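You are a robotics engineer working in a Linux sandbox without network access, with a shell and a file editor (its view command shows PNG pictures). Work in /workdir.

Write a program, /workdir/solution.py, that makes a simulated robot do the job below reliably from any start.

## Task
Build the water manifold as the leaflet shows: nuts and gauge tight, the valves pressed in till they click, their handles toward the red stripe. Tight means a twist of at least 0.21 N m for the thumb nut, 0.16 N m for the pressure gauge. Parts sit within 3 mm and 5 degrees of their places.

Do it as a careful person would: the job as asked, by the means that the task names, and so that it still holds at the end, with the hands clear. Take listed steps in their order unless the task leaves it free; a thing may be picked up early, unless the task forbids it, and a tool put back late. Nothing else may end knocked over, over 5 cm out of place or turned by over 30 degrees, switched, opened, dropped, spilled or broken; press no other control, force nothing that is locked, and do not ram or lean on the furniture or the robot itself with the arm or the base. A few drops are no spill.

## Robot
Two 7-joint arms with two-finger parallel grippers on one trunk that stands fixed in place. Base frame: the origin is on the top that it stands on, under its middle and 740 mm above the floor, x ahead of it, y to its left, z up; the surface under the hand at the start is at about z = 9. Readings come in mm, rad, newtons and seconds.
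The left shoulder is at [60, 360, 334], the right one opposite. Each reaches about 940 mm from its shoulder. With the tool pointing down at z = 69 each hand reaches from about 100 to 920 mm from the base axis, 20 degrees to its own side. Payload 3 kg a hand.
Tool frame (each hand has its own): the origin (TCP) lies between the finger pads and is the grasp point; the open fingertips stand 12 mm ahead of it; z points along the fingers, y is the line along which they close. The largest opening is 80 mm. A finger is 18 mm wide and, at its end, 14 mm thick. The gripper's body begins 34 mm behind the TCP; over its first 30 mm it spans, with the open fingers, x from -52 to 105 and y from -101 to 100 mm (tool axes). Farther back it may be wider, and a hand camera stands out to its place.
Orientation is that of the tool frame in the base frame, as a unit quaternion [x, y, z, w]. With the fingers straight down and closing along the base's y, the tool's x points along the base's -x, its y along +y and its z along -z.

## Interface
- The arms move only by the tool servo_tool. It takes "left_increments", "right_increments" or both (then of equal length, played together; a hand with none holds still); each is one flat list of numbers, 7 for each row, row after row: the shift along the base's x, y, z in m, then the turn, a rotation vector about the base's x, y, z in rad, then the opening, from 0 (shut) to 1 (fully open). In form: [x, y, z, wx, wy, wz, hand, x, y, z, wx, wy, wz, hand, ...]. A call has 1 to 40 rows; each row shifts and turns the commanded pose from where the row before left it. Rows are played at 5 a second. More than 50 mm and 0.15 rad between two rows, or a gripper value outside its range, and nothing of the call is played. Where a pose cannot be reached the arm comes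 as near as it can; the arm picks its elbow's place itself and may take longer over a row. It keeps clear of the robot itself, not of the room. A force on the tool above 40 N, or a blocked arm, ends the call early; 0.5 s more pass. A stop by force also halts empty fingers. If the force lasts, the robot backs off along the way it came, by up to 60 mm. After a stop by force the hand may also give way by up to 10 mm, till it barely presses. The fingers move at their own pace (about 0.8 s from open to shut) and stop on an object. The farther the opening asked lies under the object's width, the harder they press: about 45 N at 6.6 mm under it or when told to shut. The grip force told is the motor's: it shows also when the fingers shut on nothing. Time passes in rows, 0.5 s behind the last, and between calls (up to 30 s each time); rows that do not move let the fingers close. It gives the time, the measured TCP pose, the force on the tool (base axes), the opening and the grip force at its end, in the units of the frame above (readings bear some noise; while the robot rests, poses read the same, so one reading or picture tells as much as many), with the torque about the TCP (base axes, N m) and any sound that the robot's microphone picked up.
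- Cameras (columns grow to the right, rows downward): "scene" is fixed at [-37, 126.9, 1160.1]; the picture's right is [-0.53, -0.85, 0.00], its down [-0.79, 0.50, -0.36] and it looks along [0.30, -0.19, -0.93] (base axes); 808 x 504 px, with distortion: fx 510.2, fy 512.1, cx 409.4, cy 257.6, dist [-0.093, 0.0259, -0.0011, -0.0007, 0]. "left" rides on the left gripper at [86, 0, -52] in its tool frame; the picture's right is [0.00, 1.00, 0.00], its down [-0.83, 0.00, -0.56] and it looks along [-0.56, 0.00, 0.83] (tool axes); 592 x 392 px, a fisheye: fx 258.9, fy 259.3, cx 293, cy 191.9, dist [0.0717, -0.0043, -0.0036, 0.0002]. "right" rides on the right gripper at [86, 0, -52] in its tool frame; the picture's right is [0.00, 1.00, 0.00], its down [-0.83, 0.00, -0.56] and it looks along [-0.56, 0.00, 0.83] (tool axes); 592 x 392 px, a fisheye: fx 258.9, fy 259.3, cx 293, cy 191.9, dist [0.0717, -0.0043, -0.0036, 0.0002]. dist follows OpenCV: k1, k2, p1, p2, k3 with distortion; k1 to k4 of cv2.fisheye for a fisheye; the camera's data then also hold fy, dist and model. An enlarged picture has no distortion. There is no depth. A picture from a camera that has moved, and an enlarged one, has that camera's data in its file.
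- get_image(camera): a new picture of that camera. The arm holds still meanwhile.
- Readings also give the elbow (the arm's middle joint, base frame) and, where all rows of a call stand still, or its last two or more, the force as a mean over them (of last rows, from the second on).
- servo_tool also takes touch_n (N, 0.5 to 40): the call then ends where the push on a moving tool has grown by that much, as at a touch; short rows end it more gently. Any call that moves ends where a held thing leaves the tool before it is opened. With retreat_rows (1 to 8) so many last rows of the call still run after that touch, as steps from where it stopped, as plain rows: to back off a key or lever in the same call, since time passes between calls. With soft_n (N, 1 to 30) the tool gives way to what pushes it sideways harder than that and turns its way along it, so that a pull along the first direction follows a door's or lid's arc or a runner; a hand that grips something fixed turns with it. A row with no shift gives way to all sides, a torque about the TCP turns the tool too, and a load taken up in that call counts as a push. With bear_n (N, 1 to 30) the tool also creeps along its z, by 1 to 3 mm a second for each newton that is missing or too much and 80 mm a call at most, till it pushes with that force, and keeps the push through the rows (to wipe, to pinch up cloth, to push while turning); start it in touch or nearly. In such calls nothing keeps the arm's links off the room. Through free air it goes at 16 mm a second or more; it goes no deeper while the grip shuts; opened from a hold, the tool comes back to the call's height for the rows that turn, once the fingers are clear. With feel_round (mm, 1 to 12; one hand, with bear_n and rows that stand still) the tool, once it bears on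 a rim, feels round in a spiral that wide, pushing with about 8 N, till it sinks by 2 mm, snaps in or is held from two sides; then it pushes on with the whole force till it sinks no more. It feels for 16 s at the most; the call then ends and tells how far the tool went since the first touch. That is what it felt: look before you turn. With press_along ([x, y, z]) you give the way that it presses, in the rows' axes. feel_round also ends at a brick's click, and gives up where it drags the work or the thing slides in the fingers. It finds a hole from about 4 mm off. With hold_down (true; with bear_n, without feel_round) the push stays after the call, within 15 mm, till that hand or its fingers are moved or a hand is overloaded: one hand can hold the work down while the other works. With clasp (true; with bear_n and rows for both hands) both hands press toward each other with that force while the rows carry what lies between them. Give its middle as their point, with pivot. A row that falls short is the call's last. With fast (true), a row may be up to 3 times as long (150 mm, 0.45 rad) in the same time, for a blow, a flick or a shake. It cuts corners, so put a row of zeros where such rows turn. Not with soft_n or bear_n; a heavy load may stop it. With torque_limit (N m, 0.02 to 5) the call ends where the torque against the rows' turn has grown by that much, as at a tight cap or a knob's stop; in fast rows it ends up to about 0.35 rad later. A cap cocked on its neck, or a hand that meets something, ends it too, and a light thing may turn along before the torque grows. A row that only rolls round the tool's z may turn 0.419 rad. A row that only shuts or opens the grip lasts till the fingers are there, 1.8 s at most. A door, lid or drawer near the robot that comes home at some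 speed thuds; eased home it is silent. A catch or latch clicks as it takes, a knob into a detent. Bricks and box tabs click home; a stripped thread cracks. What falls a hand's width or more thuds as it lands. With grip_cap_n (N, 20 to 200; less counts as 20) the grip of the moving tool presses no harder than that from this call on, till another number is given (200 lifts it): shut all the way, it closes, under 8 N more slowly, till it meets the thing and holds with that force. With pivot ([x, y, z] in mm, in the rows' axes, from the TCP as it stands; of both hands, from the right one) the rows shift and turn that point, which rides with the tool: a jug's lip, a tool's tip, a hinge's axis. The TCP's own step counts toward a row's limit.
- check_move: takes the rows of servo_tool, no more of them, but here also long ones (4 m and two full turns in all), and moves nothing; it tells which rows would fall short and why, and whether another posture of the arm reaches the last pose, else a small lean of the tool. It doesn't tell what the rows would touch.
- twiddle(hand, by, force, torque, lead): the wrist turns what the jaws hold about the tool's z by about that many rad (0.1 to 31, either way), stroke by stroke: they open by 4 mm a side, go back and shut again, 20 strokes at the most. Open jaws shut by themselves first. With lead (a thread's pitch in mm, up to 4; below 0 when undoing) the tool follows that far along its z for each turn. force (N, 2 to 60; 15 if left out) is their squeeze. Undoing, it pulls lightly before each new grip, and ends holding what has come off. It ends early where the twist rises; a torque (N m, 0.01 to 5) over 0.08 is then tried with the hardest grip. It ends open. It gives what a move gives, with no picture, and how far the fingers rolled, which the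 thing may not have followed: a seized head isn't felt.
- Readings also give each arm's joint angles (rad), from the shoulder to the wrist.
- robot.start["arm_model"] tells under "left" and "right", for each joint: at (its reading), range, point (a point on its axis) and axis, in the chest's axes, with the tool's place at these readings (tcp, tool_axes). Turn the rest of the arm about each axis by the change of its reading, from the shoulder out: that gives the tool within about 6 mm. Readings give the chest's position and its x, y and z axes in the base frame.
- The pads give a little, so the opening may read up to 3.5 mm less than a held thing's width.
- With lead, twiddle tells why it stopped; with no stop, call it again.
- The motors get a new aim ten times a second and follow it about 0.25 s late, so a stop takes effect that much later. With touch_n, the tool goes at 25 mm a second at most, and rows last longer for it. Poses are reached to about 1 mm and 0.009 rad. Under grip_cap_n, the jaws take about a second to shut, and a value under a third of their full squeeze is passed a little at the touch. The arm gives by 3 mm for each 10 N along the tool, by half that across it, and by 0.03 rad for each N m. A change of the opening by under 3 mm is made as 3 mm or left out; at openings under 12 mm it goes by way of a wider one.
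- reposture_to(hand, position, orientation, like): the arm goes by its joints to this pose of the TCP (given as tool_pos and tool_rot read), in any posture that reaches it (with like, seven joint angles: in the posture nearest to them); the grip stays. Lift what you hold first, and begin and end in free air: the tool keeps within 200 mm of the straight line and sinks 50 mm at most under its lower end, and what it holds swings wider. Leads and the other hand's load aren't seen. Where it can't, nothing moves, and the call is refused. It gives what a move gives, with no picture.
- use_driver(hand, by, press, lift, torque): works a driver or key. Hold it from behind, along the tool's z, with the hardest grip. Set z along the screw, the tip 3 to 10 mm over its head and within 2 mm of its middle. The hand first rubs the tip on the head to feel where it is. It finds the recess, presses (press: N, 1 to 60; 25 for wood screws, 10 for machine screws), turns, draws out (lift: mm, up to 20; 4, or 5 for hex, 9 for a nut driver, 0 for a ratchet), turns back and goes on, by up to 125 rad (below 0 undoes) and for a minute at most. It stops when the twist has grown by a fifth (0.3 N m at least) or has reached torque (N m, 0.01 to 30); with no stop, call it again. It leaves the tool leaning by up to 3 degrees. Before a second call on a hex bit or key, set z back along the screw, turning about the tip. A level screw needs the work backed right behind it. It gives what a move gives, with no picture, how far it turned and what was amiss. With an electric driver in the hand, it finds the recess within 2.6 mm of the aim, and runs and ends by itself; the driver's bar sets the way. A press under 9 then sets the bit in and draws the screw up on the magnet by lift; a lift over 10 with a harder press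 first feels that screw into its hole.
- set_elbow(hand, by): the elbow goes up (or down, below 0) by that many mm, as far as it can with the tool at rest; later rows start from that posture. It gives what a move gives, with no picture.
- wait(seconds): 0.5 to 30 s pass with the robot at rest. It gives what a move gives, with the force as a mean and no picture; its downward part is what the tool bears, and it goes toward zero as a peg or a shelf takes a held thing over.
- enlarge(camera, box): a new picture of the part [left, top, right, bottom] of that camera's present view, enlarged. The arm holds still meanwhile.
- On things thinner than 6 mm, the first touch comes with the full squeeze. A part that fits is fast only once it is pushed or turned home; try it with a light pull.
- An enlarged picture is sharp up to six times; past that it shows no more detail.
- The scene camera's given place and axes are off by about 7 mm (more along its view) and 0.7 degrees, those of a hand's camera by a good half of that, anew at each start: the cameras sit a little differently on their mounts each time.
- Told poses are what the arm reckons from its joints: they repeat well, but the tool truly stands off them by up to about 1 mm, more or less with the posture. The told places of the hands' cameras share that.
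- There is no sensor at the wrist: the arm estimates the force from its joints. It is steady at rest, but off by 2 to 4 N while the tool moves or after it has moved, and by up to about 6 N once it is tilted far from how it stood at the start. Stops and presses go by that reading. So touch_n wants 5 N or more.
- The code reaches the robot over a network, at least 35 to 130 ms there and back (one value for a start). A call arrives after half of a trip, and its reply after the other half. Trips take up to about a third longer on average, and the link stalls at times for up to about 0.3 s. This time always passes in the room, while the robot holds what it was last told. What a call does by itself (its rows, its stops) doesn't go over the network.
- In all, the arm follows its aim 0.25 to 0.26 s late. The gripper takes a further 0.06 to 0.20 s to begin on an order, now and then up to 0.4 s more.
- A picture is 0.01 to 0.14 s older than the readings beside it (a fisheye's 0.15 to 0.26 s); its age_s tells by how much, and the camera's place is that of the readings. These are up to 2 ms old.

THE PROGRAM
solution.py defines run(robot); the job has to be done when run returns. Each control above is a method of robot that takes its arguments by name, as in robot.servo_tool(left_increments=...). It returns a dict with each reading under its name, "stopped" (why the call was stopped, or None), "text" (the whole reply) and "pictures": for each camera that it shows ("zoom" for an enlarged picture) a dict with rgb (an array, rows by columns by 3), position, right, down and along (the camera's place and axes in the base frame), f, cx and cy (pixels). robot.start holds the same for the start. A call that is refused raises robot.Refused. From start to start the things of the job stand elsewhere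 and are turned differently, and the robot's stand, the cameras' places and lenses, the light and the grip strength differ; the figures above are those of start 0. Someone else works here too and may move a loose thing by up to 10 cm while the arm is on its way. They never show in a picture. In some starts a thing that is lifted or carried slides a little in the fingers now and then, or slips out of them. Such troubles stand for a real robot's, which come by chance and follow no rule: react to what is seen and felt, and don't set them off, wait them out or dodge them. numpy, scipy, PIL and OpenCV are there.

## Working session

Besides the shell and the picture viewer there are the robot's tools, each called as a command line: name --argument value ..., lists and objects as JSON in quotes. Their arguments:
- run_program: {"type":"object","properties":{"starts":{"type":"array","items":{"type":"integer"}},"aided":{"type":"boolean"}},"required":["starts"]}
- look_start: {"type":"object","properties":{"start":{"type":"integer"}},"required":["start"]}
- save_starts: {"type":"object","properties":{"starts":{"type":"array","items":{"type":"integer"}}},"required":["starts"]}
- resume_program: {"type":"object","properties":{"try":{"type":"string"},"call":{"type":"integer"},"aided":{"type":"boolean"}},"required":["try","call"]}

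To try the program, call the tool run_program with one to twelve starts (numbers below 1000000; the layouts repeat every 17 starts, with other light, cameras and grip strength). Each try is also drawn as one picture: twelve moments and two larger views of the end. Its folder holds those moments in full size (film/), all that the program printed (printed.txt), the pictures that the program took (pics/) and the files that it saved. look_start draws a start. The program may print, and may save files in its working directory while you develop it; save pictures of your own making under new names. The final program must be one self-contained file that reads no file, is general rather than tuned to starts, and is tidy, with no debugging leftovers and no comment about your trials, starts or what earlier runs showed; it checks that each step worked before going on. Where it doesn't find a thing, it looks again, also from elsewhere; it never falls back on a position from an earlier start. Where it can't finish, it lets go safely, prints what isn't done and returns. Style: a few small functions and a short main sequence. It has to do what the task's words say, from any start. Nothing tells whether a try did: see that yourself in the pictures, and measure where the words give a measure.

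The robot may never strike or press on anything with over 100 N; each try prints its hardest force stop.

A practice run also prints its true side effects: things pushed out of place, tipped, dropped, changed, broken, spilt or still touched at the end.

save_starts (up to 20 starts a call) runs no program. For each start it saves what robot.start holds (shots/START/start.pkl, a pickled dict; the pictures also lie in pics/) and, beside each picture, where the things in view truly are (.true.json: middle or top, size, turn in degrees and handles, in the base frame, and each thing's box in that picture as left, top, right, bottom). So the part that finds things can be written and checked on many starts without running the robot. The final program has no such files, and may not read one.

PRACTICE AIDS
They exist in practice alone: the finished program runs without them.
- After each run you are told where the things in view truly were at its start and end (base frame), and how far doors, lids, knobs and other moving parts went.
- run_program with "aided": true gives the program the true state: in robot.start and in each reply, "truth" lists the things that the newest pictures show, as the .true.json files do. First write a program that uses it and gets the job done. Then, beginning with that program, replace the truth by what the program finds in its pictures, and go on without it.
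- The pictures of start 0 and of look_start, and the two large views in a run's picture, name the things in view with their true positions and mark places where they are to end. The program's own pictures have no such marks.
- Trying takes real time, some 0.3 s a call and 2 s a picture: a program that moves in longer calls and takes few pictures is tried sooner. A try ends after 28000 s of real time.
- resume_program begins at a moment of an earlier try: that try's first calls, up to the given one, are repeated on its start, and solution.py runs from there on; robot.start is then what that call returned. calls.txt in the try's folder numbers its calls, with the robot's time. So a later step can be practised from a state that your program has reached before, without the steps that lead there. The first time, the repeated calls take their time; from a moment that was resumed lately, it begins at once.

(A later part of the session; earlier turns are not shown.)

run_program --starts '[69,70,71,72,73,75,76,77,78,79,80,81]' --aided true

```text
start 69: the program ran to its end; ended at 1612 s after 668 calls; force stops 0; side effects: none; picture: runs/029_start69/film.png
truly, at the start (base frame, mm): hot water manifold middle [360.0, 647.0, 23.0], turned 0.0 degrees; cold water manifold middle [318.0, 548.0, 23.0], turned 14.0 degrees; clamp strap middle [190.0, 751.0, 9.0], turned 112.0 degrees; clamp strap middle [545.0, 765.0, 9.0], turned 158.0 degrees; hot outlet valve middle [516.0, 364.0, 12.0], turned 178.0 degrees; hot outlet valve middle [621.0, -57.0, 12.0], turned 73.0 degrees; hot outlet valve middle [426.0, -238.0, 12.0], turned 82.0 degrees; cold outlet valve middle [103.0, -45.0, 12.0], turned -164.0 degrees; cold outlet valve middle [354.0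, 100.0, 34.0], turned -97.0 degrees; cold outlet valve middle [501.0, 199.0, 12.0], turned 133.0 degrees; thumb nut middle [374.0, 2.0, 30.0], turned -113.0 degrees; thumb nut middle [421.0, -68.0, 30.0], turned -121.0 degrees; pressure gauge middle [555.0, -107.0, 21.0], turned 1.0 degrees; manifold leaflet middle [703.0, 399.0, 133.0], turned -90.0 degrees
truly, at the end (base frame, mm): hot water manifold middle [295.0, 323.0, 49.0], turned -90.0 degrees; cold water manifold middle [385.0, 323.0, 49.0], turned -90.0 degrees; clamp strap middle [339.0, 446.0, 55.0], turned 89.0 degrees; clamp strap middle [340.0, 175.0, 55.0], turned 90.0 degrees; hot outlet valve middle [289.0, 402.0, 91.0], turned -91.0 degrees; hot outlet valve middle [289.0, 346.0, 91.0], turned -90.0 degrees; hot outlet valve middle [289.0, 291.0, 91.0], turned -90.0 degrees; cold outlet valve middle [380.0, 290.0, 91.0], turned -90.0 degrees; cold outlet valve middle [380.0, 346.0, 90.0], turned -90.0 degrees; cold outlet valve middle [380.0, 402.0, 91.0], turned -90.0 degrees; thumb nut middle [340.0, 175.0, 73.0], turned -104.0 degrees; thumb nut middle [340.0, 445.0, 73.0], turned 135.0 degrees; pressure gauge middle [385.0, 227.0, 85.0], turned 92.0 degrees; manifold leaflet middle [703.0, 399.0, 133.0], turned -90.0 degrees
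The manifold is built.

start 70: the program ran to its end; ended at 1969 s after 870 calls; force stops 0; side effects: none; picture: runs/029_start70/film.png
truly, at the start (base frame, mm): hot water manifold middle [295.0, 292.0, 23.0], turned -179.0 degrees; cold water manifold middle [308.0, 216.0, 23.0], turned -1.0 degrees; clamp strap middle [332.0, 498.0, 9.0], turned 84.0 degrees; clamp strap middle [585.0, 356.0, 9.0], turned -110.0 degrees; hot outlet valve middle [501.0, -257.0, 12.0], turned -30.0 degrees; hot outlet valve middle [459.0, -166.0, 18.0], turned -101.0 degrees; hot outlet valve middle [506.0, -401.0, 12.0], turned -104.0 degrees; cold outlet valve middle [518.0, -563.0, 12.0], turned -132.0 degrees; cold outlet valve middle [405.0, -543.0, 12.0], turned -57.0 degrees; cold outlet valve middle [521.0, -328.0, 12.0], turned -26.0 degrees; thumb nut middle [397.0, -331.0, 30.0], turned -98.0 degrees; thumb nut middle [403.0, -397.0, 30.0], turned -78.0 degrees; pressure gauge middle [224.0, -322.0, 21.0], turned -35.0 degrees; manifold leaflet middle [658.0, -52.0, 133.0], turned -88.0 degrees
truly, at the end (base frame, mm): hot water manifold middle [244.0, -27.0, 49.0], turned -90.0 degrees; cold water manifold middle [335.0, -27.0, 49.0], turned -90.0 degrees; clamp strap middle [290.0, 94.0, 55.0], turned 90.0 degrees; clamp strap middle [290.0, -175.0, 55.0], turned 90.0 degrees; hot outlet valve middle [239.0, 52.0, 91.0], turned -90.0 degrees; hot outlet valve middle [239.0, -60.0, 91.0], turned -90.0 degrees; hot outlet valve middle [238.0, -4.0, 91.0], turned -90.0 degrees; cold outlet valve middle [329.0, -60.0, 90.0], turned -90.0 degrees; cold outlet valve middle [329.0, 52.0, 90.0], turned -90.0 degrees; cold outlet valve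 middle [329.0, -4.0, 90.0], turned -90.0 degrees; thumb nut middle [290.0, -175.0, 73.0], turned -128.0 degrees; thumb nut middle [290.0, 95.0, 73.0], turned -10.0 degrees; pressure gauge middle [335.0, -123.0, 85.0], turned 7.0 degrees
Trouble: no strap is to be seen
The manifold is built.

start 71: the program ran to its end; ended at 1742 s after 683 calls; force stops 0; side effects: none; picture: runs/029_start71/film.png
truly, at the start (base frame, mm): hot water manifold middle [417.0, 398.0, 23.0], turned -165.0 degrees; cold water manifold middle [323.0, 279.0, 23.0], turned 177.0 degrees; clamp strap middle [255.0, 550.0, 9.0], turned 170.0 degrees; clamp strap middle [477.0, 553.0, 9.0], turned 118.0 degrees; hot outlet valve middle [491.0, -141.0, 12.0], turned 100.0 degrees; hot outlet valve middle [505.0, -382.0, 12.0], turned -90.0 degrees; hot outlet valve middle [578.0, -222.0, 12.0], turned 135.0 degrees; cold outlet valve middle [219.0, -421.0, 12.0], turned 30.0 degrees; cold outlet valve middle [133.0, -140.0, 12.0], turned -13.0 degrees; cold outlet valve middle [357.0, -145.0, 34.0], turned -127.0 degrees; thumb nut middle [412.0, -245.0, 30.0], turned -91.0 degrees; thumb nut middle [425.0, -297.0, 30.0], turned -80.0 degrees; pressure gauge middle [474.0, 3.0, 21.0], turned -158.0 degrees; manifold leaflet middle [656.0, 58.0, 133.0], turned -90.0 degrees
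truly, at the end (base frame, mm): hot water manifold middle [245.0, 73.0, 49.0], turned -90.0 degrees; cold water manifold middle [336.0, 73.0, 49.0], turned -90.0 degrees; clamp strap middle [290.0, 195.0, 55.0], turned 90.0 degrees; clamp strap middle [291.0, -75.0, 55.0], turned -90.0 degrees; hot outlet valve middle [239.0, 40.0, 91.0], turned -90.0 degrees; hot outlet valve middle [239.0, 96.0, 91.0], turned -90.0 degrees; hot outlet valve middle [239.0, 152.0, 91.0], turned -90.0 degrees; cold outlet valve middle [330.0, 152.0, 90.0], turned -90.0 degrees; cold outlet valve middle [330.0, 97.0, 91.0], turned -90.0 degrees; cold outlet valve middle [330.0, 40.0, 90.0], turned -90.0 degrees; thumb nut middle [290.0, -75.0, 73.0], turned -142.0 degrees; thumb nut middle [290.0, 195.0, 73.0], turned -70.0 degrees; pressure gauge middle [336.0, -23.0, 85.0], turned -172.0 degrees
The manifold is built.

start 72: the program ran to its end; ended at 1783 s after 749 calls; force stops 1, the hardest at 40 N; side effects: none; picture: runs/029_start72/film.png
truly, at the start (base frame, mm): hot water manifold middle [451.0, 374.0, 23.0], turned -2.0 degrees; cold water manifold middle [336.0, 260.0, 23.0], turned 0.0 degrees; clamp strap middle [306.0, 496.0, 9.0], turned 101.0 degrees; clamp strap middle [616.0, 435.0, 9.0], turned 87.0 degrees; hot outlet valve middle [526.0, -131.0, 12.0], turned 173.0 degrees; hot outlet valve middle [524.0, -478.0, 12.0], turned -176.0 degrees; hot outlet valve middle [569.0, -258.0, 12.0], turned -172.0 degrees; cold outlet valve middle [223.0, -422.0, 12.0], turned 176.0 degrees; cold outlet valve middle [589.0, -358.0, 12.0], turned -57.0 degrees; cold outlet valve middle [513.0, 58.0, 12.0], turned -95.0 degrees; thumb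 nut middle [435.0, -293.0, 30.0], turned -128.0 degrees; thumb nut middle [448.0, -376.0, 30.0], turned -99.0 degrees; pressure gauge middle [389.0, -500.0, 21.0], turned -175.0 degrees; manifold leaflet middle [697.0, 18.0, 133.0], turned -88.0 degrees
truly, at the end (base frame, mm): hot water manifold middle [295.0, 22.0, 49.0], turned -90.0 degrees; cold water manifold middle [386.0, 22.0, 49.0], turned -90.0 degrees; clamp strap middle [341.0, 144.0, 55.0], turned 90.0 degrees; clamp strap middle [340.0, -126.0, 55.0], turned -90.0 degrees; hot outlet valve middle [289.0, 102.0, 91.0], turned -90.0 degrees; hot outlet valve middle [289.0, -11.0, 91.0], turned -90.0 degrees; hot outlet valve middle [290.0, 45.0, 91.0], turned -90.0 degrees; cold outlet valve middle [380.0, 101.0, 90.0], turned -90.0 degrees; cold outlet valve middle [380.0, 45.0, 90.0], turned -90.0 degrees; cold outlet valve middle [380.0, -11.0, 91.0], turned -90.0 degrees; thumb nut middle [340.0, -125.0, 73.0], turned -175.0 degrees; thumb nut middle [340.0, 145.0, 73.0], turned -46.0 degrees; pressure gauge middle [386.0, -74.0, 85.0], turned 35.0 degrees
Trouble: the gauge has not caught its thread
Trouble: the gauge has slid in the fingers
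Trouble: the gauge did not sit in its place
The manifold is built.

start 73: the program ran to its end; ended at 2017 s after 851 calls; force stops 0; side effects: none; picture: runs/029_start73/film.png
truly, at the start (base frame, mm): hot water manifold middle [539.0, 334.0, 23.0], turned -13.0 degrees; cold water manifold middle [287.0, 56.0, 23.0], turned 0.0 degrees; clamp strap middle [300.0, 197.0, 9.0], turned -50.0 degrees; clamp strap middle [518.0, -35.0, 9.0], turned -128.0 degrees; hot outlet valve middle [519.0, -680.0, 12.0], turned -9.0 degrees; hot outlet valve middle [487.0, -312.0, 12.0], turned 41.0 degrees; hot outlet valve middle [551.0, -393.0, 12.0], turned -105.0 degrees; cold outlet valve middle [305.0, -717.0, 12.0], turned 156.0 degrees; cold outlet valve middle [202.0, -428.0, 12.0], turned 42.0 degrees; cold outlet valve middle [208.0, -247.0, 12.0], turned -107.0 degrees; thumb nut middle [462.0, -456.0, 30.0], turned -74.0 degrees; thumb nut middle [468.0, -550.0, 30.0], turned -63.0 degrees; pressure gauge middle [521.0, -166.0, 21.0], turned 131.0 degrees; manifold leaflet middle [698.0, -263.0, 133.0], turned -92.0 degrees
truly, at the end (base frame, mm): hot water manifold middle [295.0, -177.0, 49.0], turned -90.0 degrees; cold water manifold middle [385.0, -178.0, 49.0], turned -90.0 degrees; clamp strap middle [340.0, -55.0, 55.0], turned -90.0 degrees; clamp strap middle [340.0, -325.0, 55.0], turned -90.0 degrees; hot outlet valve middle [289.0, -154.0, 91.0], turned -90.0 degrees; hot outlet valve middle [289.0, -210.0, 91.0], turned -88.0 degrees; hot outlet valve middle [289.0, -98.0, 91.0], turned -90.0 degrees; cold outlet valve middle [379.0, -99.0, 90.0], turned -90.0 degrees; cold outlet valve middle [379.0, -155.0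, 91.0], turned -90.0 degrees; cold outlet valve middle [380.0, -210.0, 91.0], turned -91.0 degrees; thumb nut middle [340.0, -325.0, 73.0], turned 123.0 degrees; thumb nut middle [340.0, -55.0, 73.0], turned 0.0 degrees; pressure gauge middle [385.0, -274.0, 85.0], turned 83.0 degrees; manifold leaflet middle [698.0, -263.0, 133.0], turned -92.0 degrees
Trouble: the strap has been moved
Trouble: no way was found
Trouble: no way was found
Trouble: no way was found
Trouble: the blue valve lay in a tight spot
The manifold is built.

start 75: the program ran to its end; ended at 1765 s after 740 calls; force stops 1, the hardest at 40 N; side effects: none; picture: runs/029_start75/film.png
truly, at the start (base frame, mm): hot water manifold middle [382.0, 345.0, 23.0], turned 0.0 degrees; cold water manifold middle [409.0, 262.0, 23.0], turned -4.0 degrees; clamp strap middle [126.0, 499.0, 9.0], turned 89.0 degrees; clamp strap middle [421.0, 490.0, 9.0], turned 153.0 degrees; hot outlet valve middle [675.0, -268.0, 12.0], turned 52.0 degrees; hot outlet valve middle [512.0, -57.0, 12.0], turned -122.0 degrees; hot outlet valve middle [108.0, -65.0, 12.0], turned -52.0 degrees; cold outlet valve middle [223.0, -291.0, 12.0], turned -170.0 degrees; cold outlet valve middle [347.0, -527.0, 12.0], turned 83.0 degrees; cold outlet valve middle [535.0, -182.0, 12.0], turned -18.0 degrees; thumb nut middle [408.0, -380.0, 30.0], turned -120.0 degrees; thumb nut middle [473.0, -334.0, 30.0], turned -84.0 degrees; pressure gauge middle [225.0, -52.0, 21.0], turned -162.0 degrees; manifold leaflet middle [713.0, 10.0, 133.0], turned -91.0 degrees
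truly, at the end (base frame, mm): hot water manifold middle [294.0, 22.0, 49.0], turned -90.0 degrees; cold water manifold middle [385.0, 23.0, 49.0], turned -90.0 degrees; clamp strap middle [340.0, -126.0, 55.0], turned 90.0 degrees; clamp strap middle [339.0, 144.0, 55.0], turned 90.0 degrees; hot outlet valve middle [289.0, 101.0, 91.0], turned -91.0 degrees; hot outlet valve middle [290.0, 46.0, 91.0], turned -90.0 degrees; hot outlet valve middle [289.0, -11.0, 91.0], turned -90.0 degrees; cold outlet valve middle [380.0, 46.0, 90.0], turned -90.0 degrees; cold outlet valve middle [379.0, 102.0, 90.0], turned -90.0 degrees; cold outlet valve middle [380.0, -10.0, 91.0], turned -90.0 degrees; thumb nut middle [340.0, -125.0, 73.0], turned -76.0 degrees; thumb nut middle [340.0, 145.0, 73.0], turned -58.0 degrees; pressure gauge middle [386.0, -73.0, 85.0], turned -117.0 degrees
Trouble: the blue bar has been moved
Trouble: the gauge has not caught its thread
Trouble: the red valve has slid in the fingers
Trouble: the red valve has slipped out
The manifold is built.

start 76: the program ran to its end; ended at 1878 s after 792 calls; force stops 0; side effects: none; picture: runs/029_start76/film.png
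truly, at the start (base frame, mm): hot water manifold middle [553.0, 268.0, 23.0], turned -8.0 degrees; cold water manifold middle [383.0, 165.0, 23.0], turned 3.0 degrees; clamp strap middle [211.0, 329.0, 9.0], turned -56.0 degrees; clamp strap middle [466.0, 397.0, 9.0], turned 100.0 degrees; hot outlet valve middle [503.0, -253.0, 12.0], turned -13.0 degrees; hot outlet valve middle [234.0, -316.0, 12.0], turned 52.0 degrees; cold outlet valve middle [235.0, -608.0, 12.0], turned 156.0 degrees; cold outlet valve middle [619.0, -502.0, 12.0], turned 67.0 degrees; cold outlet valve middle [119.0, -174.0, 12.0], turned -87.0 degrees; thumb nut middle [404.0, -422.0, 30.0], turned -100.0 degrees; thumb nut middle [469.0, -403.0, 30.0], turned -109.0 degrees; manifold leaflet middle [661.0, -108.0, 133.0], turned -79.0 degrees
truly, at the end (base frame, mm): hot water manifold middle [295.0, -77.0, 49.0], turned -90.0 degrees; cold water manifold middle [385.0, -77.0, 49.0], turned -90.0 degrees; clamp strap middle [340.0, 45.0, 55.0], turned -90.0 degrees; clamp strap middle [340.0, -226.0, 55.0], turned -91.0 degrees; hot outlet valve middle [289.0, -54.0, 91.0], turned -90.0 degrees; hot outlet valve middle [289.0, 2.0, 91.0], turned -90.0 degrees; hot outlet valve middle [289.0, -110.0, 91.0], turned -90.0 degrees; cold outlet valve middle [380.0, -54.0, 90.0], turned -90.0 degrees; cold outlet valve middle [380.0, 2.0, 91.0], turned -90.0 degrees; cold outlet valve middle [380.0, -110.0, 91.0], turned -89.0 degrees; thumb nut middle [340.0, -225.0, 73.0], turned 167.0 degrees; thumb nut middle [340.0, 45.0, 73.0], turned -104.0 degrees; pressure gauge middle [386.0, -173.0, 85.0], turned 151.0 degrees
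The manifold is built.

start 77: the program ran to its end; ended at 1992 s after 809 calls; force stops 0; side effects: none; picture: runs/029_start77/film.png
truly, at the start (base frame, mm): hot water manifold middle [245.0, 680.0, 23.0], turned -6.0 degrees; cold water manifold middle [366.0, 575.0, 23.0], turned -3.0 degrees; clamp strap middle [513.0, 759.0, 9.0], turned -23.0 degrees; clamp strap middle [488.0, 344.0, 9.0], turned -168.0 degrees; hot outlet valve middle [583.0, -71.0, 12.0], turned -4.0 degrees; hot outlet valve middle [517.0, 173.0, 12.0], turned 166.0 degrees; cold outlet valve middle [527.0, -198.0, 12.0], turned -63.0 degrees; cold outlet valve middle [185.0, -9.0, 12.0], turned 71.0 degrees; thumb nut middle [469.0, 9.0, 30.0], turned -91.0 degrees; thumb nut middle [382.0, -93.0, 30.0], turned -110.0 degrees; pressure gauge middle [229.0, 92.0, 21.0], turned 45.0 degrees; manifold leaflet middle [689.0, 304.0, 133.0], turned -88.0 degrees
truly, at the end (base frame, mm): hot water manifold middle [295.0, 323.0, 49.0], turned -90.0 degrees; cold water manifold middle [386.0, 322.0, 49.0], turned -90.0 degrees; clamp strap middle [341.0, 175.0, 55.0], turned -90.0 degrees; clamp strap middle [340.0, 445.0, 55.0], turned -90.0 degrees; hot outlet valve middle [290.0, 346.0, 91.0], turned -90.0 degrees; hot outlet valve middle [290.0, 402.0, 91.0], turned -90.0 degrees; hot outlet valve middle [290.0, 290.0, 91.0], turned -90.0 degrees; cold outlet valve middle [380.0, 289.0, 91.0], turned -90.0 degrees; cold outlet valve middle [380.0, 345.0, 91.0], turned -90.0 degrees; cold outlet valve middle [380.0, 401.0, 90.0], turned -90.0 degrees; thumb nut middle [340.0, 445.0, 73.0], turned 161.0 degrees; thumb nut middle [340.0, 175.0, 73.0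], turned -114.0 degrees; pressure gauge middle [386.0, 226.0, 85.0], turned 84.0 degrees; manifold leaflet middle [689.0, 304.0, 133.0], turned -88.0 degrees
Trouble: the strap has slid in the fingers
Trouble: the strap has slid in the fingers
Trouble: the strap has slid in the fingers
The manifold is built.

start 78: the program ran to its end; ended at 1662 s after 697 calls; force stops 0; side effects: none; picture: runs/029_start78/film.png
truly, at the start (base frame, mm): hot water manifold middle [439.0, 570.0, 23.0], turned 2.0 degrees; cold water manifold middle [377.0, 449.0, 23.0], turned -14.0 degrees; clamp strap middle [478.0, 692.0, 9.0], turned 112.0 degrees; clamp strap middle [132.0, 692.0, 9.0], turned 84.0 degrees; hot outlet valve middle [163.0, 37.0, 12.0], turned -37.0 degrees; hot outlet valve middle [158.0, -88.0, 12.0], turned 49.0 degrees; hot outlet valve middle [208.0, -274.0, 12.0], turned -72.0 degrees; cold outlet valve middle [512.0, 37.0, 12.0], turned 49.0 degrees; cold outlet valve middle [651.0, -123.0, 12.0], turned -66.0 degrees; cold outlet valve middle [251.0, -91.0, 12.0], turned 61.0 degrees; thumb nut middle [462.0, -149.0, 30.0], turned -89.0 degrees; thumb nut middle [413.0, -196.0, 30.0], turned -84.0 degrees; pressure gauge middle [525.0, -263.0, 21.0], turned 18.0 degrees; manifold leaflet middle [682.0, 236.0, 133.0], turned -94.0 degrees
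truly, at the end (base frame, mm): hot water manifold middle [295.0, 223.0, 49.0], turned -90.0 degrees; cold water manifold middle [385.0, 223.0, 49.0], turned -90.0 degrees; clamp strap middle [340.0, 344.0, 55.0], turned 90.0 degrees; clamp strap middle [340.0, 74.0, 55.0], turned -90.0 degrees; hot outlet valve middle [290.0, 302.0, 91.0], turned -89.0 degrees; hot outlet valve middle [290.0, 191.0, 91.0], turned -90.0 degrees; hot outlet valve middle [290.0, 247.0, 91.0], turned -90.0 degrees; cold outlet valve middle [379.0, 302.0, 91.0], turned -90.0 degrees; cold outlet valve middle [379.0, 190.0, 91.0], turned -91.0 degrees; cold outlet valve middle [379.0, 246.0, 91.0], turned -91.0 degrees; thumb nut middle [340.0, 345.0, 73.0], turned -73.0 degrees; thumb nut middle [340.0, 75.0, 73.0], turned -122.0 degrees; pressure gauge middle [385.0, 127.0, 85.0], turned 27.0 degrees
The manifold is built.

start 79: the program ran to its end; ended at 1832 s after 722 calls; force stops 1, the hardest at 40 N; side effects: none; picture: runs/029_start79/film.png
truly, at the start (base frame, mm): hot water manifold middle [203.0, 579.0, 23.0], turned 12.0 degrees; cold water manifold middle [530.0, 563.0, 23.0], turned -90.0 degrees; clamp strap middle [175.0, 693.0, 9.0], turned -100.0 degrees; clamp strap middle [388.0, 867.0, 9.0], turned 2.0 degrees; hot outlet valve middle [286.0, -196.0, 12.0], turned 13.0 degrees; hot outlet valve middle [413.0, 91.0, 28.0], turned -90.0 degrees; hot outlet valve middle [169.0, 70.0, 12.0], turned 73.0 degrees; cold outlet valve middle [402.0, -210.0, 12.0], turned -24.0 degrees; cold outlet valve middle [489.0, -165.0, 12.0], turned 155.0 degrees; cold outlet valve middle [277.0, 97.0, 12.0], turned 7.0 degrees; thumb nut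 middle [466.0, 11.0, 30.0], turned -72.0 degrees; thumb nut middle [486.0, -64.0, 30.0], turned -72.0 degrees; pressure gauge middle [572.0, -105.0, 21.0], turned -157.0 degrees; manifold leaflet middle [672.0, 323.0, 133.0], turned -91.0 degrees
truly, at the end (base frame, mm): hot water manifold middle [295.0, 323.0, 49.0], turned -90.0 degrees; cold water manifold middle [385.0, 322.0, 49.0], turned -90.0 degrees; clamp strap middle [340.0, 444.0, 55.0], turned -90.0 degrees; clamp strap middle [340.0, 175.0, 55.0], turned -90.0 degrees; hot outlet valve middle [286.0, -196.0, 12.0], turned 13.0 degrees; hot outlet valve middle [413.0, 91.0, 28.0], turned -90.0 degrees; hot outlet valve middle [169.0, 70.0, 12.0], turned 73.0 degrees; cold outlet valve middle [402.0, -210.0, 12.0], turned -24.0 degrees; cold outlet valve middle [489.0, -165.0, 12.0], turned 155.0 degrees; cold outlet valve middle [277.0, 97.0, 12.0], turned 7.0 degrees; thumb nut middle [340.0, 445.0, 73.0], turned -11.0 degrees; thumb nut middle [340.0, 175.0, 73.0], turned 139.0 degrees; pressure gauge middle [385.0, 226.0, 85.0], turned -94.0 degrees
Trouble: the strap did not sit in its place
Trouble: the strap did not sit in its place
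Trouble: the strap did not sit in its place
Trouble: the gauge has not caught its thread
Trouble: the gauge has slid in the fingers
Trouble: the gauge did not sit in its place
Trouble: the gauge did not sit in its place
Trouble: the gauge did not sit in its place
Trouble: the gauge did not sit in its place
Trouble: the gauge did not sit in its place
Trouble: the gauge did not sit in its place
Trouble: the gauge did not sit in its place
Trouble: the gauge did not sit in its place
Not done: gauge, blue valve, blue valve, blue valve, red valve, red valve, red valve

start 80: the program ran to its end; ended at 1954 s after 861 calls; force stops 1, the hardest at 40 N; side effects: none; picture: runs/029_start80/film.png
truly, at the start (base frame, mm): hot water manifold middle [491.0, 660.0, 23.0], turned 6.0 degrees; cold water manifold middle [269.0, 542.0, 23.0], turned 16.0 degrees; clamp strap middle [284.0, 852.0, 9.0], turned 111.0 degrees; clamp strap middle [497.0, 772.0, 9.0], turned -68.0 degrees; hot outlet valve middle [554.0, 186.0, 12.0], turned 171.0 degrees; hot outlet valve middle [598.0, -114.0, 12.0], turned 156.0 degrees; hot outlet valve middle [573.0, -12.0, 12.0], turned -143.0 degrees; cold outlet valve middle [102.0, 79.0, 12.0], turned -168.0 degrees; cold outlet valve middle [345.0, 95.0, 34.0], turned 43.0 degrees; cold outlet valve middle [204.0, -184.0, 12.0], turned 165.0 degrees; thumb nut middle [473.0, 10.0, 30.0], turned -56.0 degrees; thumb nut middle [463.0, -95.0, 30.0], turned -99.0 degrees; pressure gauge middle [260.0, 37.0, 21.0], turned 57.0 degrees; manifold leaflet middle [694.0, 287.0, 133.0], turned -89.0 degrees
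truly, at the end (base frame, mm): hot water manifold middle [294.0, 323.0, 49.0], turned -90.0 degrees; cold water manifold middle [385.0, 322.0, 49.0], turned -90.0 degrees; clamp strap middle [340.0, 444.0, 55.0], turned 90.0 degrees; clamp strap middle [340.0, 175.0, 55.0], turned -90.0 degrees; hot outlet valve middle [289.0, 402.0, 91.0], turned -90.0 degrees; hot outlet valve middle [289.0, 346.0, 91.0], turned -90.0 degrees; hot outlet valve middle [289.0, 290.0, 91.0], turned -90.0 degrees; cold outlet valve middle [380.0, 402.0, 91.0], turned -90.0 degrees; cold outlet valve middle [380.0, 290.0, 91.0], turned -90.0 degrees; cold outlet valve middle [379.0, 346.0, 91.0], turned -90.0 degrees; thumb nut middle [340.0, 445.0, 73.0], turned 161.0 degrees; thumb nut middle [340.0, 175.0, 73.0], turned -91.0 degrees; pressure gauge middle [385.0, 226.0, 85.0], turned -166.0 degrees; manifold leaflet middle [694.0, 287.0, 133.0], turned -89.0 degrees
Trouble: the strap has slipped out
Trouble: the blue valve has slid in the fingers
Trouble: the blue valve has slipped out
Trouble: the blue valve has slid in the fingers
Trouble: the right arm has no room there
Trouble: the right arm has no room there
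Trouble: the right arm has no room there
The manifold is built.

start 81: the program ran to its end; ended at 1865 s after 752 calls; force stops 0; side effects: none; picture: runs/029_start81/film.png
truly, at the start (base frame, mm): hot water manifold middle [312.0, 451.0, 23.0], turned 2.0 degrees; cold water manifold middle [423.0, 373.0, 23.0], turned -3.0 degrees; clamp strap middle [309.0, 565.0, 9.0], turned 175.0 degrees; clamp strap middle [555.0, 570.0, 9.0], turned 159.0 degrees; hot outlet valve middle [486.0, -16.0, 12.0], turned -90.0 degrees; hot outlet valve middle [153.0, 176.0, 12.0], turned -128.0 degrees; hot outlet valve middle [122.0, -14.0, 12.0], turned -11.0 degrees; cold outlet valve middle [103.0, -136.0, 12.0], turned -48.0 degrees; cold outlet valve middle [174.0, -241.0, 12.0], turned -95.0 degrees; cold outlet valve middle [251.0, -102.0, 32.0], turned -5.0 degrees; thumb nut middle [424.0, -244.0, 30.0], turned -100.0 degrees; thumb nut middle [328.0, -243.0, 30.0], turned -70.0 degrees; pressure gauge middle [416.0, 104.0, 21.0], turned -152.0 degrees; manifold leaflet middle [635.0, 57.0, 133.0], turned -90.0 degrees
truly, at the end (base frame, mm): hot water manifold middle [245.0, 124.0, 49.0], turned -90.0 degrees; cold water manifold middle [335.0, 122.0, 49.0], turned -90.0 degrees; clamp strap middle [290.0, 245.0, 55.0], turned 90.0 degrees; clamp strap middle [290.0, -25.0, 55.0], turned -90.0 degrees; hot outlet valve middle [240.0, 203.0, 91.0], turned -90.0 degrees; hot outlet valve middle [239.0, 91.0, 91.0], turned -90.0 degrees; hot outlet valve middle [240.0, 147.0, 91.0], turned -90.0 degrees; cold outlet valve middle [330.0, 146.0, 91.0], turned -90.0 degrees; cold outlet valve middle [330.0, 201.0, 90.0], turned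 -90.0 degrees; cold outlet valve middle [330.0, 89.0, 91.0], turned -90.0 degrees; thumb nut middle [290.0, 245.0, 73.0], turned -103.0 degrees; thumb nut middle [290.0, -25.0, 73.0], turned -104.0 degrees; pressure gauge middle [335.0, 26.0, 85.0], turned 169.0 degrees
Trouble: the red valve lay in a tight spot
The manifold is built.
```

```bash
cd /workdir && wc -l src/*.py && cat lg.sh && ls runs | tail -15
```

```text
  114 src/arm.py
  163 src/find.py
  118 src/geom.py
   98 src/kin.py
  200 src/main.py
  168 src/move.py
  180 src/plan.py
  148 src/see.py
   81 src/shapes.py
  106 src/view.py
  240 src/work.py
 1616 total
#!/bin/bash
# lg.sh start [all]
d=$(ls -d /workdir/runs/${R:-*}_start$1 | tail -1); echo $d
if [ "$2" = all ]; then cat $d/log.txt; else grep -v " repost  .*gap [0-9.]* $\| get_im \| enlarg \|servo_ .*gap [0-9.]* $" $d/log.txt; fi | sed 's/the force on the tool changed by.*/TOUCH/; s/  */ /g' | cut -c1-${W:-220}
027_start66
027_start67
028_start8
029_start69
029_start70
029_start71
029_start72
029_start73
029_start75
029_start76
029_start77
029_start78
029_start79
029_start80
029_start81
```

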